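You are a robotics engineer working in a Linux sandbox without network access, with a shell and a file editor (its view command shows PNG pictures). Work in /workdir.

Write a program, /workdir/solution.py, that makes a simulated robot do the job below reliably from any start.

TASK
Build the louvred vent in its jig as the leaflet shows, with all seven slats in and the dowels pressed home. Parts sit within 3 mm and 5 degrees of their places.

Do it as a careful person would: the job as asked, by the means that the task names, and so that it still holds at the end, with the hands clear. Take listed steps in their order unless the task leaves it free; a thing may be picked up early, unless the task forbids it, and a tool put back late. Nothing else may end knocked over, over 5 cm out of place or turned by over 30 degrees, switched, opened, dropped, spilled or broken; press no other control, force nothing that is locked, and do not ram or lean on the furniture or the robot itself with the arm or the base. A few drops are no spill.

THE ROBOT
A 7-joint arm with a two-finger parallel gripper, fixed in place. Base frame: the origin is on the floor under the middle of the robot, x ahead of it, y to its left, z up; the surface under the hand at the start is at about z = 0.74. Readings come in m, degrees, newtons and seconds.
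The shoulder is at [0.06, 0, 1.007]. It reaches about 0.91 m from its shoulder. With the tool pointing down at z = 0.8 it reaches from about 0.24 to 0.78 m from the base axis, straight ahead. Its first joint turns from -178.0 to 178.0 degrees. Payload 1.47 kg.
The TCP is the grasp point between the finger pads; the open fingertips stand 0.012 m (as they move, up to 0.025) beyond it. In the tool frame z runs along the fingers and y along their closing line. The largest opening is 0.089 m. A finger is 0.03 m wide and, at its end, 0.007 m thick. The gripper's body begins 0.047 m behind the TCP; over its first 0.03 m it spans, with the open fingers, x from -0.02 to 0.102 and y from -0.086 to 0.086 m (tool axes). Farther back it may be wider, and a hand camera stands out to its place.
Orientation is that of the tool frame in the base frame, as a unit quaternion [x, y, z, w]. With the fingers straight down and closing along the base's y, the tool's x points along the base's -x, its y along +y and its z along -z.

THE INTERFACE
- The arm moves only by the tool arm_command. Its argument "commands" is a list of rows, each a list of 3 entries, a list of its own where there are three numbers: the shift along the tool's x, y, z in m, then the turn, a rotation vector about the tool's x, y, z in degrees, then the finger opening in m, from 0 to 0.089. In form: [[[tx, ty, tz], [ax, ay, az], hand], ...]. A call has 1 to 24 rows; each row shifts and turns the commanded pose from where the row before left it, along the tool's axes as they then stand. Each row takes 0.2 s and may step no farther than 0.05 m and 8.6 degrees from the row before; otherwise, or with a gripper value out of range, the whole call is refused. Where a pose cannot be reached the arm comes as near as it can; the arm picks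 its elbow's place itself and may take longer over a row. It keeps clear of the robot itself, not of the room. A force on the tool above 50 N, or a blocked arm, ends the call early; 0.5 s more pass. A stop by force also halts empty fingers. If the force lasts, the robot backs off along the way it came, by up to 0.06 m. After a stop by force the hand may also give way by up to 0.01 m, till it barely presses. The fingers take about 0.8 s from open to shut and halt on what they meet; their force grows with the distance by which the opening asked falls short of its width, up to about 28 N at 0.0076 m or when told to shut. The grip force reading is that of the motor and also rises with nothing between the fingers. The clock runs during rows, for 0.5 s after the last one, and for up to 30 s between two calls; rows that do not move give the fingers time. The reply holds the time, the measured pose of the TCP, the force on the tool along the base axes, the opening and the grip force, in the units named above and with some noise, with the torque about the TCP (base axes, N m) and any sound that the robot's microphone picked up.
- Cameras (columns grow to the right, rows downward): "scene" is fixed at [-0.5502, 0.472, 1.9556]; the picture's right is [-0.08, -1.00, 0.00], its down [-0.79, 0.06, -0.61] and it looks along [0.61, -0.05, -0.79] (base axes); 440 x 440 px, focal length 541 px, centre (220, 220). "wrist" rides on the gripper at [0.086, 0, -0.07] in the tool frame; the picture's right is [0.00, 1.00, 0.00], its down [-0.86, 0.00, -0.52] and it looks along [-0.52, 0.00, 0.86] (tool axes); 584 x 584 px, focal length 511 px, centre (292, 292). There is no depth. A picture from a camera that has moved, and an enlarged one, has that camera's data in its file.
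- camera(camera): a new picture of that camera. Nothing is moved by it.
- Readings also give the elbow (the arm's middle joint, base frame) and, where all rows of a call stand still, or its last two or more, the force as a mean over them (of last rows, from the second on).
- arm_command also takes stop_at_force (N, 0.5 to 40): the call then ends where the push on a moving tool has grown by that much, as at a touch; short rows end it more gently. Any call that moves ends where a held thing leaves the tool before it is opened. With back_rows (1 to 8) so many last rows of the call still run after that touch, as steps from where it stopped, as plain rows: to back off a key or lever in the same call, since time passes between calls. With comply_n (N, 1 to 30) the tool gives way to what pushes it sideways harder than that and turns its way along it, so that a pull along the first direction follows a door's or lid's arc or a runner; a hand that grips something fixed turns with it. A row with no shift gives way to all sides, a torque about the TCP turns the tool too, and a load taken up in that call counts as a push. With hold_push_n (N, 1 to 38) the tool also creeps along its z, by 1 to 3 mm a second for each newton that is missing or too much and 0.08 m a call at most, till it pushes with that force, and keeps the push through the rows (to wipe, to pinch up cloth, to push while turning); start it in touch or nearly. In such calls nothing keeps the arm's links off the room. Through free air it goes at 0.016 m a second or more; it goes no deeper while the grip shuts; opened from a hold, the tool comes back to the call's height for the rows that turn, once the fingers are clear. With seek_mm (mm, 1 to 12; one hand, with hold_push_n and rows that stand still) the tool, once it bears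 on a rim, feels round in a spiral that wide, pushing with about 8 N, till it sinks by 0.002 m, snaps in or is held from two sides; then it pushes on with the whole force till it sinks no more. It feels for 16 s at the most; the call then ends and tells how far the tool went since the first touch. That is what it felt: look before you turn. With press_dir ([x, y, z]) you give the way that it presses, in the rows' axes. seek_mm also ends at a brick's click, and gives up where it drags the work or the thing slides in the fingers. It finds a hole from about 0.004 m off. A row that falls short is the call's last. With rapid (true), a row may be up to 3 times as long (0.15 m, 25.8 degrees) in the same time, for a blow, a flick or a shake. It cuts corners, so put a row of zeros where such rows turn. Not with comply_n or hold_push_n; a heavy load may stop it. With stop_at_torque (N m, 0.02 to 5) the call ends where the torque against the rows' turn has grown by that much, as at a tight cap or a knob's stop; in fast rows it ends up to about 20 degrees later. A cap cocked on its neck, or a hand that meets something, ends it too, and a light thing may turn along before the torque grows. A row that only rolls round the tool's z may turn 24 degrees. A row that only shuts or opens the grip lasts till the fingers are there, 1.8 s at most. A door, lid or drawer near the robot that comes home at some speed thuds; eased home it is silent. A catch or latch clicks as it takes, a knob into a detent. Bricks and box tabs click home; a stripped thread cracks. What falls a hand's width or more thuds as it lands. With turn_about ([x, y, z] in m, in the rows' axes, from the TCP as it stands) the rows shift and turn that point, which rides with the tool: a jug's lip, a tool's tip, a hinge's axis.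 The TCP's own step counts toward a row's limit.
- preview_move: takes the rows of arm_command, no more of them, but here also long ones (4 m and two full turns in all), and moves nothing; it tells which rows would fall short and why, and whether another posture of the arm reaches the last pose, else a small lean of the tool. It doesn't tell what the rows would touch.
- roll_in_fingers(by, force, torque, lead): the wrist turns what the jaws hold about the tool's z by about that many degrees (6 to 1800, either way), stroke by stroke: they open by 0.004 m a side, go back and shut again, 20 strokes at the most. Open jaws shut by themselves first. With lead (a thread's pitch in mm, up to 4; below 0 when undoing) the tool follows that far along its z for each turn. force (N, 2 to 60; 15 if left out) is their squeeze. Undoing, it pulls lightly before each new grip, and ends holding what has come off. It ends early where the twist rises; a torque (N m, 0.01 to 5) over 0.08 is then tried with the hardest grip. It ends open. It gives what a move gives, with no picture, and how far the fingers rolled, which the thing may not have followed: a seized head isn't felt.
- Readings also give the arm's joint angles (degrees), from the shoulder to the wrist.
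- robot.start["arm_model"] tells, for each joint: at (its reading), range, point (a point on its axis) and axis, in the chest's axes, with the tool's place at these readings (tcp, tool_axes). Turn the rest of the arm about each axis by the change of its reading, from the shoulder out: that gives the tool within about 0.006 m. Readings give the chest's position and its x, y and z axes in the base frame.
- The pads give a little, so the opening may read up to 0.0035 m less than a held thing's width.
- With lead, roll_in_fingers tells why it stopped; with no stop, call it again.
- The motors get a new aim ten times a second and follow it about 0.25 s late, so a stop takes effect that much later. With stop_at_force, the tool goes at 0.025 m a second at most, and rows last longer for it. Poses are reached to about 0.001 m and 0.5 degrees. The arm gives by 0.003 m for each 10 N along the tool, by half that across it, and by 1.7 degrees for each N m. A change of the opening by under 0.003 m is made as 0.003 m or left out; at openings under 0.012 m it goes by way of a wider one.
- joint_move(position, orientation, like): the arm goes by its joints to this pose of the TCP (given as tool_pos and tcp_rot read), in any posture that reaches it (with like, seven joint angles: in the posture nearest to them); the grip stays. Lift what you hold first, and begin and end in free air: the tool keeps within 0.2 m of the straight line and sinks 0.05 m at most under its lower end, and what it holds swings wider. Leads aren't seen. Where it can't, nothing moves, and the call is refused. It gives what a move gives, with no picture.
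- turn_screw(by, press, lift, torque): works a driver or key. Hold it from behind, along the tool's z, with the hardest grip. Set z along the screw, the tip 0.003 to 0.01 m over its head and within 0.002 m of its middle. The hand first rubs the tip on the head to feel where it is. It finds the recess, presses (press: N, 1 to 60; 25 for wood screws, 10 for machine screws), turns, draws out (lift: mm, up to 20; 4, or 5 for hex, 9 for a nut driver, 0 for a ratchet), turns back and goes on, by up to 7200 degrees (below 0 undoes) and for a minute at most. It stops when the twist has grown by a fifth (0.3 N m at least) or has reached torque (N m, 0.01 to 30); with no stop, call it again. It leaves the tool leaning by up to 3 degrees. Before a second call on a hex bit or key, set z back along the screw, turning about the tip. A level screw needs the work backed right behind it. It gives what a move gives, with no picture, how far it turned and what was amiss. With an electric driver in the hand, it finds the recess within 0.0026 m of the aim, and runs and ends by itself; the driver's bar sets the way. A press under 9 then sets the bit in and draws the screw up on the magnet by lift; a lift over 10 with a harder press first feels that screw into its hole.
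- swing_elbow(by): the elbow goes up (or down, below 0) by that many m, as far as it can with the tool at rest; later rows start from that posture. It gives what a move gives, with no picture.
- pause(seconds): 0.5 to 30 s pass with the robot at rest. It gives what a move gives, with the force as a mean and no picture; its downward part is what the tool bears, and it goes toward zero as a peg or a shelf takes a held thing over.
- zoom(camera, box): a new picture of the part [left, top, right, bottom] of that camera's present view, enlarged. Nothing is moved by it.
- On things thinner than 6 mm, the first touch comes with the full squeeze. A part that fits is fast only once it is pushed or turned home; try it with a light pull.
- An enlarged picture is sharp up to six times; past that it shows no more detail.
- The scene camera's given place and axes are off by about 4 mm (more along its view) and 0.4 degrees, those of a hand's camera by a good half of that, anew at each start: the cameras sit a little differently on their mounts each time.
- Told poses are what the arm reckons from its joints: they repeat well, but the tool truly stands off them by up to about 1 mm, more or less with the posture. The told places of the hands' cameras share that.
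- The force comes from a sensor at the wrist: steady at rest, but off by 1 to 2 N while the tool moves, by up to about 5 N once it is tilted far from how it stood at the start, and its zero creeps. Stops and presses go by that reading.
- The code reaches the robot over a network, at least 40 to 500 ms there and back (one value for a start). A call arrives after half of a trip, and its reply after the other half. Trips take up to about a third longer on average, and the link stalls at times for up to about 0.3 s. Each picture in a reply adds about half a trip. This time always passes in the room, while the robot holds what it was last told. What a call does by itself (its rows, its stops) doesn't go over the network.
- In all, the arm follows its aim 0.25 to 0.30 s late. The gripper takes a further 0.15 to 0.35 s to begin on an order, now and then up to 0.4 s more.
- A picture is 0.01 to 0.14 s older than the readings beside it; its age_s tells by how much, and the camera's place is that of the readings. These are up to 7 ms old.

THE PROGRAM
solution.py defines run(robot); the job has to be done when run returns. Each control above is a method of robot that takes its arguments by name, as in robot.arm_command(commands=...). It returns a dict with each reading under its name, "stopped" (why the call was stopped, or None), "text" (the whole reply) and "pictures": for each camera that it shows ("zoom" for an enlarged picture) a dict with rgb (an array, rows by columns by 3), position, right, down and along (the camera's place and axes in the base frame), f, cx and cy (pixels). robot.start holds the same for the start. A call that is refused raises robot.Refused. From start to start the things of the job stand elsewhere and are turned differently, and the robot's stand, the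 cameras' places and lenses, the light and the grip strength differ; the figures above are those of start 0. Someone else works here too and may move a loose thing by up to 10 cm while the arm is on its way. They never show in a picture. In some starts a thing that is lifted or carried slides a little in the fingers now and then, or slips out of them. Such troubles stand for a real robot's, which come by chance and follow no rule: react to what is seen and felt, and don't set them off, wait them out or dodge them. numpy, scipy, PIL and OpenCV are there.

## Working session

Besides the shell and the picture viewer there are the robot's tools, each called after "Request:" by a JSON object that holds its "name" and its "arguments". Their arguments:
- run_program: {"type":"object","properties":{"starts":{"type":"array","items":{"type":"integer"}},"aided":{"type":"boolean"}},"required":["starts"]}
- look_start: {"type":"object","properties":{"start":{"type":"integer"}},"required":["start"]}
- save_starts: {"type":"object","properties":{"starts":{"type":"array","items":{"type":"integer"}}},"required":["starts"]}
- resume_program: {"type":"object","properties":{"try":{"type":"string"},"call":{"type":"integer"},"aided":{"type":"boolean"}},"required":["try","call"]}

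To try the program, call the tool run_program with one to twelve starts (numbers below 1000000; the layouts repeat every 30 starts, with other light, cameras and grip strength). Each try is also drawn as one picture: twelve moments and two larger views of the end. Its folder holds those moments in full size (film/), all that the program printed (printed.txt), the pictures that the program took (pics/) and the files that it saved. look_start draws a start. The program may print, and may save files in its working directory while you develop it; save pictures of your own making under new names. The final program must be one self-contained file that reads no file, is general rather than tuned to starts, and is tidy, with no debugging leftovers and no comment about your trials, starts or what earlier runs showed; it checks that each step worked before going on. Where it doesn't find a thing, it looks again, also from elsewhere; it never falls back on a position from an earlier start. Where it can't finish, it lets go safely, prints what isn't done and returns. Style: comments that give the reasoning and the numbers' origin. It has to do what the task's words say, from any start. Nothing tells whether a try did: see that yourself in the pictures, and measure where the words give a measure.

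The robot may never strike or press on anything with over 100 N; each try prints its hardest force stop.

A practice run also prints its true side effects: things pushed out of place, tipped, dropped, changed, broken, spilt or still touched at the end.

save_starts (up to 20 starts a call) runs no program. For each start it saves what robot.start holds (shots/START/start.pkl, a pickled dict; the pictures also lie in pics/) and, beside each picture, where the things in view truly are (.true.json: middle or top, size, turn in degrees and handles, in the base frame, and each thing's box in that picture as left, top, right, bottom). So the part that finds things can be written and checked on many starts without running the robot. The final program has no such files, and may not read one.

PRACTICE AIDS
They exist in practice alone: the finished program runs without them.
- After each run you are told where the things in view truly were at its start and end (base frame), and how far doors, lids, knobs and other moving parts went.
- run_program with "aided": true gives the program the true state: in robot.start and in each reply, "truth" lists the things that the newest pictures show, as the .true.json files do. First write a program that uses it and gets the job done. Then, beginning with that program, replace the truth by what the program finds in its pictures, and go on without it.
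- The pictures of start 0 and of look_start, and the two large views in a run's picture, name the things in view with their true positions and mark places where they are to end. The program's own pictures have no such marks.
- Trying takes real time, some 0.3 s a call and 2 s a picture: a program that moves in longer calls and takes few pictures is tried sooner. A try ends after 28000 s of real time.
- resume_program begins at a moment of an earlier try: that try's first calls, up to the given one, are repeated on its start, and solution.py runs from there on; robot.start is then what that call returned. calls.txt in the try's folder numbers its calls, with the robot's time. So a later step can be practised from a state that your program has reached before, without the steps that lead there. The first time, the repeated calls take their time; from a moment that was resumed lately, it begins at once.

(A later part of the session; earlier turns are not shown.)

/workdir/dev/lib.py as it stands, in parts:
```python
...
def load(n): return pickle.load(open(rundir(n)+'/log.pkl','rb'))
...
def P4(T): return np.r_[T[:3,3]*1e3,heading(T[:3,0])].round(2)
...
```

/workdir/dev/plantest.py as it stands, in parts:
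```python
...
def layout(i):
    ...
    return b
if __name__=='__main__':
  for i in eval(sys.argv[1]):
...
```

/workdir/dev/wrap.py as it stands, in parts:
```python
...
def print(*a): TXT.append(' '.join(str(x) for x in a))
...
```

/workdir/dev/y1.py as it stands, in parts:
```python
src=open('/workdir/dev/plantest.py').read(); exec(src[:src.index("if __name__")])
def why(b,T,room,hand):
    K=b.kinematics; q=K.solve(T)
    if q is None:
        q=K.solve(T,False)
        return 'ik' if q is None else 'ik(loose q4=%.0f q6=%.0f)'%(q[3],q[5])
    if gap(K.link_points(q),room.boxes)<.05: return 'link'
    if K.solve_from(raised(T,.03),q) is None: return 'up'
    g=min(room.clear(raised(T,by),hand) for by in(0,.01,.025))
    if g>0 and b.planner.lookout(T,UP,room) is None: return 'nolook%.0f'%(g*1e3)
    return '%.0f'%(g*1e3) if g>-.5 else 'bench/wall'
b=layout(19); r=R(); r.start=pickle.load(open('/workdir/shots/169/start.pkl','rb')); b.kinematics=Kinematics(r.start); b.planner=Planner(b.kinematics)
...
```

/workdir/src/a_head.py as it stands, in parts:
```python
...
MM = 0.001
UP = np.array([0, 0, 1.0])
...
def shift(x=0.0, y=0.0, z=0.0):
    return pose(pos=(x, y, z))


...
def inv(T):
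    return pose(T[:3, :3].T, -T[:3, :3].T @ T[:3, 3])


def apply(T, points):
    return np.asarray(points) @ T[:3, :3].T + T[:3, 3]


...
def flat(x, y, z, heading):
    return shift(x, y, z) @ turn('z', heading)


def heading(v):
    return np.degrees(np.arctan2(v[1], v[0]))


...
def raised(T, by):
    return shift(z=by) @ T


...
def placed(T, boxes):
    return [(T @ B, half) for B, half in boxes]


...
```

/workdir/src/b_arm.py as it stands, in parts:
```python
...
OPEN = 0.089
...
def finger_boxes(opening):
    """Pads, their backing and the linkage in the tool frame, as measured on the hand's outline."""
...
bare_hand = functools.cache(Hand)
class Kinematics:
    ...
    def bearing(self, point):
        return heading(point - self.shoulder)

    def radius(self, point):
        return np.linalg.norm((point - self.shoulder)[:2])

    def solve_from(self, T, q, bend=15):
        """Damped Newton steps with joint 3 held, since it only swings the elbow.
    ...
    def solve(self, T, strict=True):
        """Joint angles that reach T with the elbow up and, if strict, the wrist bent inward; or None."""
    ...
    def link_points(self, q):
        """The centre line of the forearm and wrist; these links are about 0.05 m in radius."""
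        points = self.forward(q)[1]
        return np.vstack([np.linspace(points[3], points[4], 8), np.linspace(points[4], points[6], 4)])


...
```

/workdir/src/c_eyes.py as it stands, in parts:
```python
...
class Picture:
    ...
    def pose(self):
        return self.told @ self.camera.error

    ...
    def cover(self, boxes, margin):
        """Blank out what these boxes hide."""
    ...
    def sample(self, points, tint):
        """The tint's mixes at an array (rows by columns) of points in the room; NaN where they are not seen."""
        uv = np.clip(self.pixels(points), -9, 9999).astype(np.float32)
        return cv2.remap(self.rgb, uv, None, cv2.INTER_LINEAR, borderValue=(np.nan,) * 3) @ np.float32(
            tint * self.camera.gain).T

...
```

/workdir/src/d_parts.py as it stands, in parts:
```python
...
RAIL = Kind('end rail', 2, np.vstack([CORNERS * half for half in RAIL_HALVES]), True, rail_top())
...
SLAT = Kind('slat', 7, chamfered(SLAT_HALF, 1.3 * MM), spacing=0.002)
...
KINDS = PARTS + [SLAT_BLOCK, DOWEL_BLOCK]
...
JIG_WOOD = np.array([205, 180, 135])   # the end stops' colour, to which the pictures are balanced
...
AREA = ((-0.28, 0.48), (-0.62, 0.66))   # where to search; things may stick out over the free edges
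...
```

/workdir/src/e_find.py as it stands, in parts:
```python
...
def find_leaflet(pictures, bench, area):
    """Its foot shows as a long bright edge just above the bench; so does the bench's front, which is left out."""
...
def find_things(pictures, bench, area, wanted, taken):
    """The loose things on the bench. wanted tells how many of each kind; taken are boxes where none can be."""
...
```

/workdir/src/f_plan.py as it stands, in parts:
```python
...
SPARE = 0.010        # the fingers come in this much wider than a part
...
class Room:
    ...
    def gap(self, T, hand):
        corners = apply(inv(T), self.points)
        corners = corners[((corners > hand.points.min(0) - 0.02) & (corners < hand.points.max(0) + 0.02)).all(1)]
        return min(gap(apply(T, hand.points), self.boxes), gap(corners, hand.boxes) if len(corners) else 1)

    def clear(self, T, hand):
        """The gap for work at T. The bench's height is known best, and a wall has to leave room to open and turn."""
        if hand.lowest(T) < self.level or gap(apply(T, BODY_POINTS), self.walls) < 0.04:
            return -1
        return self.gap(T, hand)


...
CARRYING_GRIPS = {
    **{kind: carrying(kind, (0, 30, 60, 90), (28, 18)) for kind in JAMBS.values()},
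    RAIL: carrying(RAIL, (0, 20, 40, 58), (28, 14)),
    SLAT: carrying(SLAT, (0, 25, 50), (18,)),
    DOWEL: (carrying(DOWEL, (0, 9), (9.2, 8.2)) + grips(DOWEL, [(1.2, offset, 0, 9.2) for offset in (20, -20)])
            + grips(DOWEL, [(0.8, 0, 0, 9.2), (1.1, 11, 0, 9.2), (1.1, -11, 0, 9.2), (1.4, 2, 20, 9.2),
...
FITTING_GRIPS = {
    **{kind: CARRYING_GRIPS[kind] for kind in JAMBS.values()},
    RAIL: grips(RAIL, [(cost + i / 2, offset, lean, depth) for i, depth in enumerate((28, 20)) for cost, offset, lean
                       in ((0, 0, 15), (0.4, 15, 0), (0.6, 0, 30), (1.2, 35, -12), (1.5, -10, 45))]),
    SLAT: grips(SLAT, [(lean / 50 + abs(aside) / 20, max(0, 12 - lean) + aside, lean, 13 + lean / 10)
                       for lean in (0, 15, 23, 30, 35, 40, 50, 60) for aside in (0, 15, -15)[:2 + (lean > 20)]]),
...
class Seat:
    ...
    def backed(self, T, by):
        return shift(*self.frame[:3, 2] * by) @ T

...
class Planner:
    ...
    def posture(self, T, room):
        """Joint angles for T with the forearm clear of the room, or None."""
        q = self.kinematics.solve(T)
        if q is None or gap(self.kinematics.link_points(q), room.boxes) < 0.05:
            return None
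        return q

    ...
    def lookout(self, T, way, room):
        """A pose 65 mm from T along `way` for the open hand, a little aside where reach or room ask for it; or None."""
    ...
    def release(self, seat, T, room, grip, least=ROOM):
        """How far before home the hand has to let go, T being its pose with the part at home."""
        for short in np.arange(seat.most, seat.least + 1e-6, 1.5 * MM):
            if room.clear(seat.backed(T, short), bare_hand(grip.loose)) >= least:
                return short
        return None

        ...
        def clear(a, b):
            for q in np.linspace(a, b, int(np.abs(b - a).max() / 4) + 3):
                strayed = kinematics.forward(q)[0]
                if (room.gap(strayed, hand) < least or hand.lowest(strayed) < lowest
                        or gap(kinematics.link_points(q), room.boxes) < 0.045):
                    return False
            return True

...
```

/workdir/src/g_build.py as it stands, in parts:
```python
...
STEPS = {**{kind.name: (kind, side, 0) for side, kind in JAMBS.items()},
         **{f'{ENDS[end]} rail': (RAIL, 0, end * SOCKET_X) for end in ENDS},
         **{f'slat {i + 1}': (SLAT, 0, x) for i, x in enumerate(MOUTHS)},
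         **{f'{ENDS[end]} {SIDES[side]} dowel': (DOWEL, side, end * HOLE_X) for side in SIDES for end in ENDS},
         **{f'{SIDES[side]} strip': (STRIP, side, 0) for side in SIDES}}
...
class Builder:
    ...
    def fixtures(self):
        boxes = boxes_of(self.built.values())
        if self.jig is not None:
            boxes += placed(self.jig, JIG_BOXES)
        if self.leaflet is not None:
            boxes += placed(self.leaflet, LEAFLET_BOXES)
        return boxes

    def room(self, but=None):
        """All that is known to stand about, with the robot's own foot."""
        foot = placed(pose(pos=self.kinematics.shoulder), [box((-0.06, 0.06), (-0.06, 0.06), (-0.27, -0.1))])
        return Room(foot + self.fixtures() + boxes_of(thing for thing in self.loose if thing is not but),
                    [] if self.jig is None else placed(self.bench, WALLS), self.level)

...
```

Request:
{"name": "run_program", "arguments": {"starts": [20,21,22,23,24,25,26,27,28,29]}}

```text
start 20: the program ran to its end; ended at 1391 s after 631 calls; force stops 0; side effects: none; picture: runs/057_start20/film.png
truly, at the start (base frame, m): jamb middle [0.402, 0.34, 0.763], turned 179.0 degrees; end rail middle [0.294, -0.04, 0.763], turned -1.0 degrees; cover strip middle [0.502, 0.505, 0.747], turned 172.0 degrees; jamb middle [0.435, 0.424, 0.763], turned -176.0 degrees; end rail middle [0.375, -0.073, 0.763], turned 6.0 degrees; cover strip middle [0.44, 0.707, 0.747], turned 35.0 degrees; slat middle [0.636, -0.061, 0.773], turned -105.0 degrees; slat middle [0.606, -0.055, 0.773], turned -105.0 degrees; slat middle [0.577, -0.043, 0.773], turned -105.0 degrees; slat middle [0.546, -0.037, 0.773], turned -105.0 degrees; slat middle [0.516, -0.031, 0.773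], turned -105.0 degrees; slat middle [0.487, -0.019, 0.773], turned -105.0 degrees; slat middle [0.456, -0.013, 0.773], turned -105.0 degrees; dowel middle [0.389, 0.052, 0.745], turned 28.0 degrees; dowel middle [0.269, 0.069, 0.745], turned -80.0 degrees; dowel middle [0.527, -0.262, 0.745], turned -111.0 degrees
truly, at the end (base frame, m): jamb middle [0.45, 0.292, 0.775], turned 180.0 degrees; end rail middle [0.319, 0.21, 0.775], turned 0.0 degrees; cover strip middle [0.449, 0.296, 0.805], turned 180.0 degrees; jamb middle [0.45, 0.128, 0.775], turned 180.0 degrees; end rail middle [0.581, 0.21, 0.775], turned 0.0 degrees; cover strip middle [0.449, 0.124, 0.805], turned 0.0 degrees; slat middle [0.542, 0.21, 0.777], turned 90.0 degrees; slat middle [0.511, 0.209, 0.777], turned 90.0 degrees; slat middle [0.48, 0.21, 0.777], turned 90.0 degrees; slat middle [0.449, 0.21, 0.777], turned 90.0 degrees; slat middle [0.418, 0.209, 0.777], turned 90.0 degrees; slat middle [0.387, 0.209, 0.777], turned 90.0 degrees; slat middle [0.356, 0.21, 0.777], turned 90.0 degrees; dowel middle [0.345, 0.296, 0.797], turned 2.0 degrees; dowel middle [0.344, 0.124, 0.797], turned -8.0 degrees; dowel middle [0.554, 0.124, 0.797], turned -3.0 degrees
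Trouble: a pose is out of reach.
The vent is built.

start 21: the program ran to its end; ended at 1161 s after 620 calls; force stops 0; side effects: none; picture: runs/057_start21/film.png
truly, at the start (base frame, m): jamb middle [0.396, 0.259, 0.763], turned -179.0 degrees; end rail middle [0.255, 0.122, 0.763], turned 2.0 degrees; cover strip middle [0.468, 0.441, 0.747], turned -1.0 degrees; jamb middle [0.425, 0.375, 0.763], turned 174.0 degrees; end rail middle [0.343, -0.332, 0.763], turned 155.0 degrees; cover strip middle [0.464, 0.588, 0.747], turned 20.0 degrees; slat middle [0.567, -0.125, 0.773], turned -90.0 degrees; slat middle [0.536, -0.127, 0.773], turned -90.0 degrees; slat middle [0.505, -0.124, 0.773], turned -90.0 degrees; slat middle [0.474, -0.126, 0.773], turned -90.0 degrees; slat middle [0.443, -0.128, 0.773], turned -90.0 degrees; slat middle [0.412, -0.124, 0.773], turned -90.0 degrees; slat middle [0.381, -0.127, 0.773], turned -90.0 degrees; dowel middle [0.349, -0.045, 0.745], turned 178.0 degrees; dowel middle [0.661, -0.156, 0.745], turned -143.0 degrees; dowel middle [0.325, -0.096, 0.745], turned 101.0 degrees
truly, at the end (base frame, m): jamb middle [0.45, 0.192, 0.775], turned 180.0 degrees; end rail middle [0.319, 0.11, 0.775], turned 0.0 degrees; cover strip middle [0.451, 0.196, 0.805], turned 0.0 degrees; jamb middle [0.45, 0.027, 0.775], turned 180.0 degrees; end rail middle [0.581, 0.11, 0.775], turned -180.0 degrees; cover strip middle [0.451, 0.024, 0.805], turned 180.0 degrees; slat middle [0.543, 0.11, 0.777], turned 90.0 degrees; slat middle [0.512, 0.109, 0.777], turned 90.0 degrees; slat middle [0.481, 0.109, 0.777], turned 90.0 degrees; slat middle [0.45, 0.109, 0.777], turned 90.0 degrees; slat middle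 [0.419, 0.11, 0.777], turned 90.0 degrees; slat middle [0.388, 0.109, 0.777], turned 90.0 degrees; slat middle [0.357, 0.11, 0.777], turned 90.0 degrees; dowel middle [0.345, 0.024, 0.797], turned 176.0 degrees; dowel middle [0.345, 0.196, 0.797], turned -8.0 degrees; dowel middle [0.555, 0.196, 0.797], turned 4.0 degrees
Trouble: the fingers did not close on the dowel.
The vent is built.

start 22: the program ran to its end; ended at 1154 s after 448 calls; force stops 0; side effects: none; picture: runs/057_start22/film.png
truly, at the start (base frame, m): jamb middle [0.294, 0.519, 0.763], turned -137.0 degrees; end rail middle [0.67, 0.034, 0.763], turned 45.0 degrees; cover strip middle [0.212, 0.678, 0.747], turned 47.0 degrees; jamb middle [0.244, 0.639, 0.763], turned -134.0 degrees; end rail middle [0.474, 0.202, 0.763], turned -160.0 degrees; cover strip middle [0.133, 0.781, 0.747], turned 30.0 degrees; slat middle [0.659, 0.397, 0.773], turned -36.0 degrees; slat middle [0.642, 0.371, 0.773], turned -36.0 degrees; slat middle [0.621, 0.348, 0.773], turned -36.0 degrees; slat middle [0.604, 0.321, 0.773], turned -36.0 degrees; slat middle [0.588, 0.295, 0.773], turned -36.0 degrees; slat middle [0.567, 0.272, 0.773], turned -36.0 degrees; slat middle [0.55, 0.246, 0.773], turned -36.0 degrees; dowel middle [0.752, 0.306, 0.745], turned -148.0 degrees; dowel middle [0.841, 0.197, 0.745], turned -63.0 degrees; dowel middle [0.716, 0.253, 0.745], turned 106.0 degrees
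truly, at the end (base frame, m): jamb middle [0.359, 0.489, 0.775], turned -135.0 degrees; end rail middle [0.51, 0.524, 0.775], turned 45.0 degrees; cover strip middle [0.212, 0.678, 0.747], turned 47.0 degrees; jamb middle [0.475, 0.373, 0.775], turned -135.0 degrees; end rail middle [0.325, 0.338, 0.775], turned -135.0 degrees; cover strip middle [0.133, 0.781, 0.747], turned 30.0 degrees; slat middle [0.659, 0.397, 0.773], turned -36.0 degrees; slat middle [0.461, 0.474, 0.777], turned 135.0 degrees; slat middle [0.439, 0.453, 0.777], turned 135.0 degrees; slat middle [0.417, 0.431, 0.777], turned 135.0 degrees; slat middle [0.395, 0.409, 0.777], turned 135.0 degrees; slat middle [0.373, 0.387, 0.777], turned 135.0 degrees; slat middle [0.352, 0.365, 0.777], turned 135.0 degrees; dowel middle [0.752, 0.306, 0.745], turned -148.0 degrees; dowel middle [0.841, 0.197, 0.745], turned -63.0 degrees; dowel middle [0.716, 0.253, 0.745], turned 106.0 degrees
Trouble: no grip takes the slat from where it lies.
Trouble: no grip takes the slat from where it lies.
Trouble: no grip takes the slat from where it lies.
Trouble: no grip takes the slat from where it lies.
Trouble: no grip takes the slat from where it lies.
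Trouble: no grip takes the slat from where it lies.
Trouble: no grip takes the slat from where it lies.
Trouble: no grip takes the slat from where it lies.
Trouble: no grip takes the slat from where it lies.
Trouble: no grip takes the slat from where it lies.
Not done: slat 7, near left dowel, far left dowel, near right dowel, far right dowel, left strip, right strip.

start 23: the program ran to its end; ended at 1274 s after 581 calls; force stops 0; side effects: none; picture: runs/057_start23/film.png
truly, at the start (base frame, m): jamb middle [0.172, 0.534, 0.763], turned -128.0 degrees; end rail middle [0.35, 0.15, 0.763], turned -135.0 degrees; cover strip middle [-0.06, 0.759, 0.747], turned 42.0 degrees; jamb middle [0.1, 0.594, 0.763], turned -130.0 degrees; end rail middle [0.407, 0.155, 0.763], turned 46.0 degrees; cover strip middle [0.018, 0.71, 0.747], turned 46.0 degrees; slat middle [0.595, 0.318, 0.773], turned -46.0 degrees; slat middle [0.574, 0.295, 0.773], turned -46.0 degrees; slat middle [0.549, 0.277, 0.773], turned -46.0 degrees; slat middle [0.528, 0.254, 0.773], turned -46.0 degrees; slat middle [0.507, 0.231, 0.773], turned -46.0 degrees; slat middle [0.482, 0.212, 0.773], turned -46.0 degrees; slat middle [0.461, 0.19, 0.773], turned -46.0 degrees; dowel middle [0.467, 0.367, 0.745], turned -99.0 degrees; dowel middle [0.691, 0.426, 0.745], turned -37.0 degrees; dowel middle [0.688, 0.119, 0.745], turned -89.0 degrees
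truly, at the end (base frame, m): jamb middle [0.253, 0.454, 0.775], turned -135.0 degrees; end rail middle [0.219, 0.303, 0.775], turned -135.0 degrees; cover strip middle [0.372, 0.335, 0.805], turned 45.0 degrees; jamb middle [0.37, 0.338, 0.775], turned -135.0 degrees; end rail middle [0.404, 0.488, 0.775], turned 45.0 degrees; cover strip middle [0.25, 0.457, 0.805], turned 45.0 degrees; slat middle [0.377, 0.461, 0.777], turned 135.0 degrees; slat middle [0.355, 0.44, 0.777], turned 135.0 degrees; slat middle [0.333, 0.418, 0.777], turned 135.0 degrees; slat middle [0.312, 0.395, 0.777], turned 135.0 degrees; slat middle [0.289, 0.374, 0.777], turned 135.0 degrees; slat middle [0.267, 0.352, 0.777], turned 135.0 degrees; slat middle [0.246, 0.33, 0.777], turned 135.0 degrees; dowel middle [0.298, 0.261, 0.797], turned 43.0 degrees; dowel middle [0.324, 0.531, 0.797], turned 49.0 degrees; dowel middle [0.446, 0.41, 0.797], turned 51.0 degrees
The vent is built.

start 24: the program ran to its end; ended at 1325 s after 701 calls; force stops 0; side effects: none; picture: runs/057_start24/film.png
truly, at the start (base frame, m): jamb middle [0.238, 0.489, 0.763], turned -149.0 degrees; end rail middle [0.368, 0.186, 0.763], turned -37.0 degrees; cover strip middle [-0.025, 0.678, 0.747], turned 37.0 degrees; jamb middle [0.157, 0.541, 0.763], turned -129.0 degrees; end rail middle [0.466, 0.121, 0.763], turned 46.0 degrees; cover strip middle [0.08, 0.619, 0.747], turned -124.0 degrees; slat middle [0.637, 0.298, 0.773], turned -45.0 degrees; slat middle [0.617, 0.275, 0.773], turned -45.0 degrees; slat middle [0.592, 0.255, 0.773], turned -45.0 degrees; slat middle [0.572, 0.232, 0.773], turned -45.0 degrees; slat middle [0.551, 0.209, 0.773], turned -45.0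 degrees; slat middle [0.527, 0.189, 0.773], turned -45.0 degrees; slat middle [0.506, 0.166, 0.773], turned -45.0 degrees; dowel middle [0.413, 0.063, 0.745], turned -14.0 degrees; dowel middle [0.473, 0.049, 0.745], turned -40.0 degrees; dowel block middle [0.643, 0.099, 0.75], turned -45.0 degrees
truly, at the end (base frame, m): jamb middle [0.288, 0.419, 0.775], turned -135.0 degrees; end rail middle [0.254, 0.268, 0.775], turned 45.0 degrees; cover strip middle [0.408, 0.301, 0.805], turned -135.0 degrees; jamb middle [0.405, 0.303, 0.775], turned -135.0 degrees; end rail middle [0.44, 0.453, 0.775], turned 45.0 degrees; cover strip middle [0.286, 0.422, 0.805], turned -135.0 degrees; slat middle [0.412, 0.427, 0.777], turned 135.0 degrees; slat middle [0.391, 0.404, 0.777], turned 135.0 degrees; slat middle [0.369, 0.383, 0.777], turned 135.0 degrees; slat middle [0.347, 0.361, 0.777], turned 135.0 degrees; slat middle [0.325, 0.339, 0.777], turned 135.0 degrees; slat middle [0.303, 0.317, 0.777], turned 135.0 degrees; slat middle [0.281, 0.295, 0.777], turned 135.0 degrees; dowel middle [0.482, 0.375, 0.797], turned -151.0 degrees; dowel middle [0.212, 0.348, 0.797], turned 36.0 degrees; dowel middle [0.36, 0.496, 0.797], turned 36.0 degrees
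Trouble: the slat 5 does not go in.
The vent is built.

start 25: the program ran to its end; ended at 1291 s after 562 calls; force stops 0; side effects: none; picture: runs/057_start25/film.png
truly, at the start (base frame, m): jamb middle [0.464, 0.269, 0.763], turned -174.0 degrees; end rail middle [0.325, -0.084, 0.763], turned 24.0 degrees; cover strip middle [0.446, 0.443, 0.747], turned 0.0 degrees; jamb middle [0.475, 0.351, 0.763], turned 170.0 degrees; end rail middle [0.324, -0.27, 0.763], turned 21.0 degrees; slat middle [0.593, -0.107, 0.773], turned -98.0 degrees; slat middle [0.562, -0.104, 0.773], turned -98.0 degrees; slat middle [0.532, -0.096, 0.773], turned -98.0 degrees; slat middle [0.501, -0.094, 0.773], turned -98.0 degrees; slat middle [0.47, -0.092, 0.773], turned -98.0 degrees; slat middle [0.44, -0.084, 0.773], turned -98.0 degrees; slat middle [0.409, -0.082, 0.773], turned -98.0 degrees; dowel middle [0.394, -0.196, 0.745], turned -39.0 degrees; dowel middle [0.67, -0.288, 0.745], turned -88.0 degrees; dowel middle [0.637, -0.191, 0.745], turned 33.0 degrees; dowel middle [0.576, -0.22, 0.745], turned 28.0 degrees
truly, at the end (base frame, m): jamb middle [0.45, 0.192, 0.775], turned 180.0 degrees; end rail middle [0.319, 0.109, 0.775], turned 180.0 degrees; cover strip middle [0.45, 0.196, 0.805], turned 0.0 degrees; jamb middle [0.45, 0.027, 0.775], turned 180.0 degrees; end rail middle [0.581, 0.109, 0.775], turned 0.0 degrees; cover strip middle [0.451, 0.024, 0.805], turned 180.0 degrees; slat middle [0.543, 0.11, 0.777], turned 90.0 degrees; slat middle [0.512, 0.11, 0.777], turned 90.0 degrees; slat middle [0.481, 0.11, 0.777], turned 90.0 degrees; slat middle [0.45, 0.109, 0.777], turned 90.0 degrees; slat middle [0.419, 0.11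, 0.777], turned 90.0 degrees; slat middle [0.388, 0.109, 0.777], turned 90.0 degrees; slat middle [0.357, 0.109, 0.777], turned 90.0 degrees; dowel middle [0.345, 0.196, 0.797], turned -5.0 degrees; dowel middle [0.555, 0.024, 0.797], turned -172.0 degrees; dowel middle [0.345, 0.024, 0.797], turned 2.0 degrees
The vent is built.

start 26: the program ran to its end; ended at 1320 s after 635 calls; force stops 0; side effects: none; picture: runs/057_start26/film.png
truly, at the start (base frame, m): jamb middle [0.296, 0.663, 0.763], turned 39.0 degrees; end rail middle [0.431, 0.198, 0.763], turned -134.0 degrees; cover strip middle [0.043, 0.784, 0.747], turned -139.0 degrees; jamb middle [0.192, 0.679, 0.763], turned -130.0 degrees; end rail middle [0.495, 0.193, 0.763], turned 47.0 degrees; cover strip middle [0.189, 0.791, 0.747], turned 50.0 degrees; slat middle [0.64, 0.398, 0.773], turned -43.0 degrees; slat middle [0.621, 0.374, 0.773], turned -43.0 degrees; slat middle [0.597, 0.354, 0.773], turned -43.0 degrees; slat middle [0.577, 0.33, 0.773], turned -43.0 degrees; slat middle [0.557, 0.306, 0.773], turned -43.0 degrees; slat middle [0.533, 0.286, 0.773], turned -43.0 degrees; slat middle [0.514, 0.261, 0.773], turned -43.0 degrees; dowel middle [0.765, 0.17, 0.745], turned 90.0 degrees; dowel middle [0.667, 0.267, 0.745], turned 168.0 degrees; dowel middle [0.742, 0.354, 0.745], turned -33.0 degrees
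truly, at the end (base frame, m): jamb middle [0.324, 0.525, 0.775], turned -135.0 degrees; end rail middle [0.29, 0.374, 0.775], turned -135.0 degrees; cover strip middle [0.322, 0.528, 0.805], turned -135.0 degrees; jamb middle [0.44, 0.409, 0.775], turned -135.0 degrees; end rail middle [0.475, 0.559, 0.775], turned 45.0 degrees; cover strip middle [0.443, 0.407, 0.805], turned 45.0 degrees; slat middle [0.448, 0.532, 0.777], turned 135.0 degrees; slat middle [0.426, 0.511, 0.777], turned 135.0 degrees; slat middle [0.404, 0.489, 0.777], turned 135.0 degrees; slat middle [0.382, 0.467, 0.777], turned 135.0 degrees; slat middle [0.361, 0.445, 0.777], turned 135.0 degrees; slat middle [0.339, 0.423, 0.777], turned 135.0 degrees; slat middle [0.317, 0.401, 0.777], turned 135.0 degrees; dowel middle [0.517, 0.481, 0.797], turned 50.0 degrees; dowel middle [0.369, 0.332, 0.797], turned -127.0 degrees; dowel middle [0.248, 0.453, 0.797], turned 42.0 degrees
The vent is built.

start 27: the program ran to its end; ended at 683 s after 310 calls; force stops 0; side effects: none; picture: runs/057_start27/film.png
truly, at the start (base frame, m): jamb middle [0.426, 0.177, 0.763], turned 172.0 degrees; end rail middle [0.306, -0.181, 0.763], turned -155.0 degrees; cover strip middle [0.458, 0.317, 0.747], turned -2.0 degrees; jamb middle [0.453, 0.252, 0.763], turned 177.0 degrees; end rail middle [0.78, -0.2, 0.763], turned 28.0 degrees; cover strip middle [0.475, 0.501, 0.747], turned 22.0 degrees; slat middle [0.595, -0.24, 0.773], turned -90.0 degrees; slat middle [0.564, -0.242, 0.773], turned -90.0 degrees; slat middle [0.533, -0.238, 0.773], turned -90.0 degrees; slat middle [0.502, -0.24, 0.773], turned -90.0 degrees; slat middle [0.471, -0.242, 0.773], turned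 -90.0 degrees; slat middle [0.44, -0.238, 0.773], turned -90.0 degrees; slat middle [0.409, -0.24, 0.773], turned -90.0 degrees; dowel middle [0.368, -0.312, 0.745], turned -171.0 degrees; dowel middle [0.315, -0.306, 0.745], turned 51.0 degrees; dowel middle [0.501, -0.347, 0.745], turned -142.0 degrees
truly, at the end (base frame, m): jamb middle [0.45, 0.092, 0.775], turned 180.0 degrees; end rail middle [0.319, 0.009, 0.775], turned 180.0 degrees; cover strip middle [0.458, 0.317, 0.747], turned -2.0 degrees; jamb middle [0.449, -0.072, 0.775], turned -180.0 degrees; end rail middle [0.78, -0.2, 0.763], turned 28.0 degrees; cover strip middle [0.475, 0.501, 0.747], turned 22.0 degrees; slat middle [0.595, -0.24, 0.773], turned -90.0 degrees; slat middle [0.564, -0.242, 0.773], turned -90.0 degrees; slat middle [0.533, -0.238, 0.773], turned -90.0 degrees; slat middle [0.502, -0.24, 0.773], turned -90.0 degrees; slat middle [0.471, -0.242, 0.773], turned -90.0 degrees; slat middle [0.44, -0.238, 0.773], turned -90.0 degrees; slat middle [0.409, -0.24, 0.773], turned -90.0 degrees; dowel middle [0.368, -0.312, 0.745], turned -171.0 degrees; dowel middle [0.315, -0.306, 0.745], turned 51.0 degrees; dowel middle [0.27, -0.393, 0.745], turned 142.0 degrees
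Trouble: no grip takes the end rail from where it lies.
Trouble: no grip takes the end rail from where it lies.
Trouble: no grip takes the end rail from where it lies.
Trouble: no grip takes the end rail from where it lies.
Trouble: no grip takes the end rail from where it lies.
Trouble: no grip takes the end rail from where it lies.
Trouble: no grip takes the end rail from where it lies.
Trouble: no grip takes the end rail from where it lies.
Trouble: no grip takes the end rail from where it lies.
Trouble: no grip takes the end rail from where it lies.
Not done: far rail, slat 1, slat 2, slat 3, slat 4, slat 5, slat 6, slat 7, near left dowel, far left dowel, near right dowel, far right dowel, left strip, right strip.

start 28: the program ran to its end; ended at 994 s after 519 calls; force stops 0; side effects: none; picture: runs/057_start28/film.png
truly, at the start (base frame, m): jamb middle [0.24, 0.454, 0.763], turned -137.0 degrees; end rail middle [0.409, 0.121, 0.763], turned 62.0 degrees; cover strip middle [0.164, 0.581, 0.747], turned 41.0 degrees; jamb middle [0.17, 0.484, 0.763], turned -137.0 degrees; end rail middle [0.588, -0.03, 0.763], turned 56.0 degrees; cover strip middle [0.062, 0.729, 0.747], turned 63.0 degrees; slat middle [0.623, 0.286, 0.773], turned -44.0 degrees; slat middle [0.603, 0.262, 0.773], turned -44.0 degrees; slat middle [0.579, 0.242, 0.773], turned -44.0 degrees; slat middle [0.559, 0.219, 0.773], turned -44.0 degrees; slat middle [0.539, 0.195, 0.773], turned -44.0 degrees; slat middle [0.515, 0.175, 0.773], turned -44.0 degrees; slat middle [0.495, 0.151, 0.773], turned -44.0 degrees; dowel middle [0.288, 0.161, 0.745], turned -6.0 degrees; dowel middle [0.434, 0.243, 0.745], turned -6.0 degrees; dowel middle [0.642,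 0.437, 0.745], turned -15.0 degrees
truly, at the end (base frame, m): jamb middle [0.288, 0.419, 0.775], turned -135.0 degrees; end rail middle [0.254, 0.268, 0.775], turned 45.0 degrees; cover strip middle [0.286, 0.422, 0.805], turned 45.0 degrees; jamb middle [0.405, 0.303, 0.775], turned -135.0 degrees; end rail middle [0.439, 0.453, 0.775], turned 45.0 degrees; cover strip middle [0.407, 0.3, 0.805], turned -135.0 degrees; slat middle [0.413, 0.426, 0.777], turned 135.0 degrees; slat middle [0.39, 0.405, 0.777], turned 135.0 degrees; slat middle [0.368, 0.383, 0.777], turned 135.0 degrees; slat middle [0.347, 0.36, 0.777], turned 135.0 degrees; slat middle [0.325, 0.339, 0.777], turned 135.0 degrees; slat middle [0.303, 0.317, 0.777], turned 135.0 degrees; slat middle [0.281, 0.295, 0.777], turned 135.0 degrees; dowel middle [0.212, 0.347, 0.797], turned 2.0 degrees; dowel middle [0.36, 0.496, 0.797], turned 53.0 degrees; dowel middle [0.482, 0.374, 0.797], turned 41.0 degrees
The vent is built.

start 29: the program ran to its end; ended at 1127 s after 588 calls; force stops 0; side effects: none; picture: runs/057_start29/film.png
truly, at the start (base frame, m): jamb middle [0.427, 0.295, 0.763], turned -179.0 degrees; end rail middle [0.305, -0.292, 0.763], turned -31.0 degrees; cover strip middle [0.45, 0.435, 0.747], turned 1.0 degrees; jamb middle [0.432, 0.384, 0.763], turned 180.0 degrees; end rail middle [0.362, -0.094, 0.763], turned 42.0 degrees; cover strip middle [0.45, 0.567, 0.747], turned 24.0 degrees; slat middle [0.64, -0.116, 0.773], turned -90.0 degrees; slat middle [0.609, -0.118, 0.773], turned -90.0 degrees; slat middle [0.578, -0.113, 0.773], turned -90.0 degrees; slat middle [0.547, -0.115, 0.773], turned -90.0 degrees; slat middle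 [0.516, -0.117, 0.773], turned -90.0 degrees; slat middle [0.485, -0.113, 0.773], turned -90.0 degrees; slat middle [0.454, -0.115, 0.773], turned -90.0 degrees; dowel middle [0.746, -0.165, 0.745], turned 140.0 degrees; dowel middle [0.393, -0.201, 0.745], turned 78.0 degrees; slat block middle [0.547, -0.115, 0.752], turned -90.0 degrees
truly, at the end (base frame, m): jamb middle [0.45, 0.192, 0.775], turned 180.0 degrees; end rail middle [0.581, 0.109, 0.775], turned 0.0 degrees; cover strip middle [0.45, 0.195, 0.805], turned 0.0 degrees; jamb middle [0.45, 0.028, 0.775], turned -180.0 degrees; end rail middle [0.319, 0.11, 0.775], turned 180.0 degrees; cover strip middle [0.45, 0.024, 0.805], turned -180.0 degrees; slat middle [0.543, 0.109, 0.777], turned 90.0 degrees; slat middle [0.512, 0.109, 0.777], turned 90.0 degrees; slat middle [0.481, 0.109, 0.777], turned 90.0 degrees; slat middle [0.45, 0.109, 0.777], turned 90.0 degrees; slat middle [0.419, 0.11, 0.777], turned 90.0 degrees; slat middle [0.388, 0.11, 0.777], turned 90.0 degrees; slat middle [0.357, 0.109, 0.777], turned 90.0 degrees; dowel middle [0.345, 0.196, 0.797], turned -174.0 degrees; dowel middle [0.555, 0.024, 0.797], turned -2.0 degrees; dowel middle [0.555, 0.195, 0.797], turned -3.0 degrees
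The vent is built.
```

View /workdir/runs/057_start22/film.png

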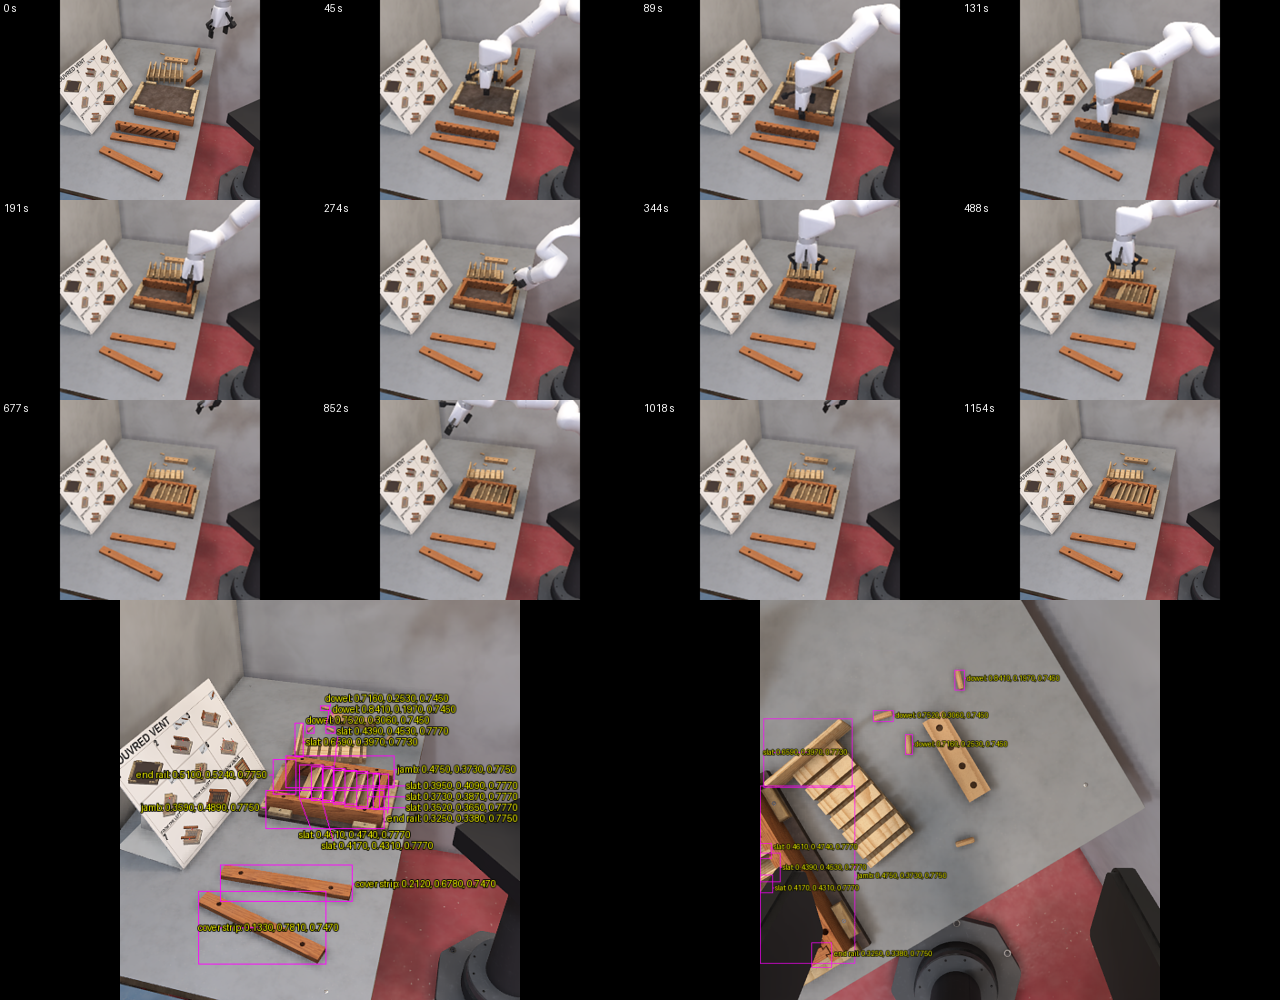

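View /workdir/runs/057_start27/film.png

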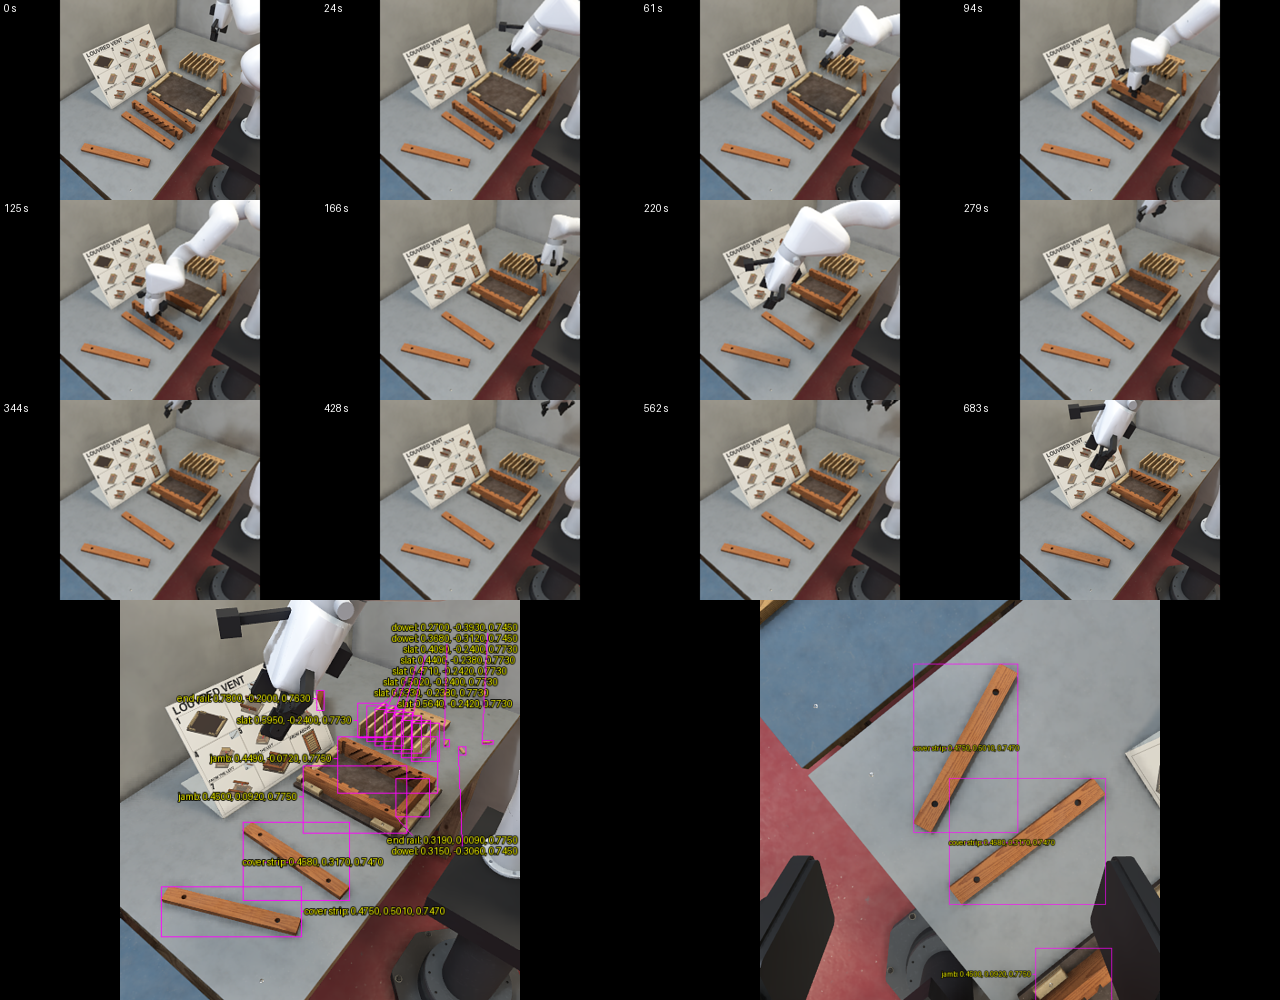

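Request:
{"name": "save_starts", "arguments": {"starts": [20,21,22,23,24,25,26,27,28,29]}}

```text
shots/20: start.pkl, pics/000_scene.true.json, pics/000_wrist.true.json
shots/21: start.pkl, pics/000_scene.true.json, pics/000_wrist.true.json
shots/22: start.pkl, pics/000_scene.true.json, pics/000_wrist.true.json
shots/23: start.pkl, pics/000_scene.true.json, pics/000_wrist.true.json
shots/24: start.pkl, pics/000_scene.true.json, pics/000_wrist.true.json
shots/25: start.pkl, pics/000_scene.true.json, pics/000_wrist.true.json
shots/26: start.pkl, pics/000_scene.true.json, pics/000_wrist.true.json
shots/27: start.pkl, pics/000_scene.true.json, pics/000_wrist.true.json
shots/28: start.pkl, pics/000_scene.true.json, pics/000_wrist.true.json
shots/29: start.pkl, pics/000_scene.true.json, pics/000_wrist.true.json
```

```bash
cd /workdir && sed -n 1,60p src/c_eyes.py | grep -n "class Picture" -A22; cat > dev/z0.py <<'E'
exec(open('/workdir/dev/lib.py').read())
from PIL import Image
class R: pass
JIG={20:(.45,.21,0),21:(.45,.11,0),22:(.417,.431,45),23:(.3115,.396,45),24:(.3465,.361,45),25:(.45,.11,0),26:(.382,.467,45),27:(.45,.01,0),28:(.3465,.361,45),29:(.45,.11,0)}
for s in eval(sys.argv[1]):
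    r=R(); r.start=pickle.load(open(f'/workdir/shots/{s}/start.pkl','rb')); b=Builder(r)
    fs=sorted(glob.glob(f'/workdir/runs/057_start{s}/pics/*_wrist.png'))[1:]
    pics=[]
    for f in fs[:10]:
        d=json.load(open(f[:-3]+'json')); d['rgb']=np.array(Image.open(f).convert('RGB'))
        if d['position'][2]<1.12: break
        p=Picture(d,b.camera); p.cover(placed(p.tool,finger_boxes(OPEN)),1.5*MM); pics.append(p)
    x,y,a=JIG[s]; b.jig=flat(x,y,.752,a); b.level=.74
    stops=apply(b.jig,[[(x,y,.0135) for y in np.linspace(-.06,.06,25)] for x in(-.159,.159)])
    b.camera.gain*=JIG_WOOD/np.nanmedian(np.vstack([p.sample(stops,np.eye(3)).reshape(-1,3) for p in pics]),0)
    b.leaflet=find_leaflet(pics,b.bench,AREA)
    b.loose=find_things(pics,b.bench,AREA,{k:k.count for k in KINDS},b.fixtures())
    print(s,len(pics),len(b.loose),P4(inv(b.jig)@b.leaflet),flush=True)
    pickle.dump(dict(jig=b.jig,leaflet=b.leaflet,loose=[(t.kind.name,t.pose) for t in b.loose]),open(f'/workdir/dev/lay{s}.pkl','wb'))
E
(OMP_NUM_THREADS=1 python dev/z0.py '[22,20,21,23,24]' & OMP_NUM_THREADS=1 python dev/z0.py '[27,25,26,28,29]'; wait); sed -n 40,70p dev/plantest.py
```

```text
27 8 19 [207.29 106.35  -6.74  -6.21]
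22 8 19 [241.43 132.11  -7.65  -8.03]
20 8 19 [263.73 -88.94  -8.56  -3.74]
25 8 19 [218.3  -40.89  -6.69  -2.92]
21 8 19 [198.96 107.68  -7.04  -3.54]
26 8 15 [223.42 -93.23  -8.71   7.7 ]
23 8 19 [186.23  44.24  -8.31  -2.8 ]
28 8 16 [231.26 118.86  -8.01   2.06]
24 8 10 [233.86  27.48  -7.58   4.89]
29 8 19 [240.06  62.57  -6.92   6.5 ]
        class Stop(Exception): pass
        def tr(T): out[0]+=' [rake]'; raise Stop
        b.travel=tr
        try: Builder.rake_in(b,th)
        except Stop:
            n=th.pose[:3,1]*np.sign(th.pose[:3,1]@(b.kinematics.shoulder-th.pose[:3,3])); th.pose=shift(*n*.075)@th.pose
    b.pick,b.set_down,b.rake_in=pick,set_down,rake
    for kind,place in STEPS:
        seat=b.seat(kind,place)
        if not any(t.kind is kind for t in b.loose): continue
        t1=time.time()
        try:
            thing,g,lie=b.plan(seat); pick(thing,g); b.loose.remove(thing)
            T=seat.frame@lie@g.tool; sh=b.planner.release(seat,T,b.room(),g)
            out[0]+=' %s%d/%d'%(kind.name[-4],np.degrees(np.arccos(-g.tool[2,2]))+.5,abs(g.pivot[0])*1e3)+('(%d)'%((seat.travel-sh)*1e3) if sh else '')
            route(raised(thing.pose@g.tool,.022),seat.backed(T,seat.travel+.015),b.room(),Hand(g.width,[(inv(g.tool),kind.half)]))
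        except Trouble as e:
            thing=[t for t in b.loose if t.kind is kind][0]; out[0]+=' [FAIL %s %s r=%d]'%(kind.name,P4(inv(b.jig)@thing.pose).round(),b.kinematics.radius(thing.pose[:3,3])*1e3); b.loose.remove(thing); lie=seat.lies[0]
        else:
            b.built[seat.name]=Thing(kind,seat.frame@lie)
            route(seat.backed(T,sh+.035),view(b.jig[:3,3],heading(b.jig[:3,0])+90,-25,.33),b.room(),Hand(OPEN))
        if time.time()-t1>10: out[0]+='{%ds}'%(time.time()-t1)
        thing.pose=seat.frame@lie; b.built[seat.name]=thing
    print(i,out[0],round(time.time()-t0),flush=True)
```

```bash
cd /workdir && cat > dev/z1.py <<'E'
src=open('/workdir/dev/plantest.py').read(); exec(src[:src.index("if __name__")])
def why(b,T,room,hand,way=UP):
    K=b.kinematics; q=K.solve(T)
    if q is None:
        q=K.solve(T,False)
        return 'ik' if q is None else 'ikl(q4=%.0f,q6=%.0f)'%(q[3],q[5])
    if gap(K.link_points(q),room.boxes)<.05: return 'link%.0f'%(gap(K.link_points(q),room.boxes)*1e3)
    if K.solve_from(raised(T,.03),q) is None: return 'up(q4=%.0f)'%q[3]
    g=min(room.clear(shift(*by*way)@T,hand) for by in(0,.01,.025))
    if g>0 and b.planner.lookout(T,way,room) is None: return 'nolook%.0f'%(g*1e3)
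    return 'gap%.0f'%(g*1e3) if g>-.5 else 'bench/wall'
def built(b,n):
    for name in list(STEPS)[:n]:
        seat=b.seat(name); th=min((t for t in b.loose if t.kind is seat.kind),key=lambda t:b.kinematics.radius(t.pose[:3,3])); b.loose.remove(th); th.pose=seat.frame@seat.lies[0]; b.built[name]=th; b.done.add(name)
if __name__=='__main__':
  for s,n,kind in((22,10,SLAT),(27,3,RAIL)):
    b=layout(s); built(b,n); th=[t for t in b.loose if t.kind is kind][0]; room=b.room(th); K=b.kinematics
    print(s,'shoulder',K.shoulder,P4(th.pose),'jigframe',P4(inv(b.jig)@th.pose),'r',K.radius(th.pose[:3,3]),'bearing',K.bearing(th.pose[:3,3]))
    for name,D in(('carry',CARRYING_GRIPS),('fit',FITTING_GRIPS)):
        o=[]
        for g in D[kind]:
            T=th.pose@g.tool; w=why(b,T,room,bare_hand(g.width+SPARE))
            if w!='ik': o.append('%d/%d/h%d:%s'%(g.lean,g.pivot[0]*1e3,heading(T[:3,0]),w))
        print(' ',name,len(D[kind]),*o)
    seat=b.seat(list(STEPS)[n])
    o=[]
    for g in FITTING_GRIPS[kind]:
        for lie in seat.lies:
            T=seat.frame@lie@g.tool; q=b.planner.posture(seat.backed(T,seat.least),room)
            if q is not None and K.solve_from(raised(seat.backed(T,seat.travel),.04),q) is not None and b.planner.release(seat,T,room,g) is not None: o.append('%d/%d'%(g.lean,g.pivot[0]*1e3))
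    print('  seat ok',*o)
E
OMP_NUM_THREADS=1 python dev/z1.py
```

```text
22 shoulder [ 0.0601 -0.0001  1.007 ] [658.05 398.05 773.   144.13] jigframe [ 147.14 -193.75   21.     99.13] r 0.7183745570759316 bearing 33.65789797148937
  carry 68 0/50/h-35:gap16 15/50/h-35:gap19 -15/-50/h144:gap16 30/50/h-35:gap18 -30/-50/h144:gap16 45/50/h-35:gap16 60/50/h-35:gap-3 0/25/h-35:gap16 15/25/h-35:gap16 -15/-25/h144:gap16 30/25/h-35:gap16 -30/-25/h144:gap11 45/25/h-35:gap16 60/25/h-35:gap-3 0/0/h144:ikl(q4=37,q6=75) 0/0/h-35:ikl(q4=37,q6=75) 15/0/h-35:gap16 -15/0/h144:gap16 30/0/h-35:gap16 -30/0/h144:gap11 45/0/h-35:gap16 60/0/h-35:gap-3 0/25/h144:gap16 15/-25/h-35:gap16 -15/25/h144:gap16 30/-25/h-35:gap16 -30/25/h144:gap11 45/-25/h-35:gap16 60/-25/h-35:gap3 0/50/h144:gap16 15/-50/h-35:gap16 -15/50/h144:gap19 30/-50/h-35:gap16 -30/50/h144:gap11 45/-50/h-35:gap16
  fit 44 0/12/h144:gap21 0/27/h144:gap21 15/0/h-35:gap19 15/-15/h-35:gap19 23/0/h-35:gap18 23/-15/h-35:gap18 23/15/h-35:gap18 30/0/h-35:gap18 30/-15/h-35:gap18 30/15/h-35:gap18 35/0/h-35:gap17 35/-15/h-35:gap17 35/15/h-35:gap17 40/0/h-35:gap17 40/-15/h-35:gap17 40/15/h-35:gap17 50/0/h-35:gap16 50/-15/h-35:gap16 50/15/h-35:gap16 60/0/h-35:gap-4 60/-15/h-35:gap-2 60/15/h-35:gap-4
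  seat ok
27 shoulder [0.0598 0.0001 1.0069] [ 781.35 -202.11  763.    118.28] jigframe [ 331.35 -212.11   11.    118.28] r 0.749344868615757 bearing -15.655347244935566
  carry 188 0/58/h-61:link44 15/58/h-61:link10 30/58/h-61:link13 -30/-58/h118:gap-15 45/58/h-61:link18 60/58/h-61:link16 0/58/h-61:link43 15/58/h-61:link13 30/58/h-61:link20 -30/-58/h118:gap-13 45/58/h-61:link25 60/58/h-61:link23 0/40/h-61:ikl(q4=33,q6=75) 15/40/h-61:link25 30/40/h-61:link4 -30/-40/h118:gap-20 45/40/h-61:link9 60/40/h-61:link7 0/40/h-61:ikl(q4=32,q6=77) 15/40/h-61:link25 30/40/h-61:link11 -30/-40/h118:gap-18 45/40/h-61:link16 60/40/h-61:link14 15/20/h-61:link42 -15/-20/h118:ikl(q4=37,q6=62) 30/20/h-61:link10 -30/-20/h118:link41 45/20/h-61:link-1 60/20/h-61:link-3 15/20/h-61:link41 -15/-20/h118:ikl(q4=37,q6=63) 30/20/h-61:link10 -30/-20/h118:link43 45/20/h-61:link6 60/20/h-61:link4 15/0/h-61:gap-13 -15/0/h118:gap-13 30/0/h-61:link26 -30/0/h118:link27 45/0/h-61:link-1 15/0/h-61:gap-11 -15/0/h118:gap-11 30/0/h-61:link26 -30/0/h118:link26 45/0/h-61:link-2 60/0/h-61:link-6 15/-20/h-61:ikl(q4=37,q6=62) -15/20/h118:link42 30/-20/h-61:link40 -30/20/h118:link10 45/-20/h-61:link17 15/-20/h-61:ikl(q4=37,q6=63) -15/20/h118:link41 30/-20/h-61:link43 -30/20/h118:link10 45/-20/h-61:link15 60/-20/h-61:link3 0/40/h118:ikl(q4=33,q6=75) -15/40/h118:link25 30/-40/h-61:gap-20 -30/40/h118:link4 45/-40/h-61:link29 0/40/h118:ikl(q4=31,q6=77) -15/40/h118:link25 30/-40/h-61:gap-18 -30/40/h118:link11 45/-40/h-61:link32 60/-40/h-61:link14 0/58/h118:link44 -15/58/h118:link10 30/-58/h-61:gap-15 -30/58/h118:link13 45/-58/h-61:link42 0/58/h118:link43 -15/58/h118:link13 30/-58/h-61:gap-13 -30/58/h118:link20 45/-58/h-61:link42 60/-58/h-61:link16
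  fit 20 15/0/h-61:gap-13 30/0/h-61:link26 -12/35/h118:link36 45/10/h-61:link-6 15/0/h-61:gap-11 30/0/h-61:link26 -12/35/h118:link36 45/10/h-61:link-2
  seat ok 15/0 15/0 15/0 15/0 0/15 0/15 0/-15 0/-15 30/0 30/0 30/0 30/0 -12/35 -12/35 -12/-35 -12/-35 45/-10 45/-10 45/10 45/10 15/0 15/0 15/0 15/0 0/15 0/15 0/-15 0/-15 30/0 30/0 30/0 30/0 -12/35 -12/35 -12/-35 -12/-35 45/-10 45/-10 45/10 45/10
```

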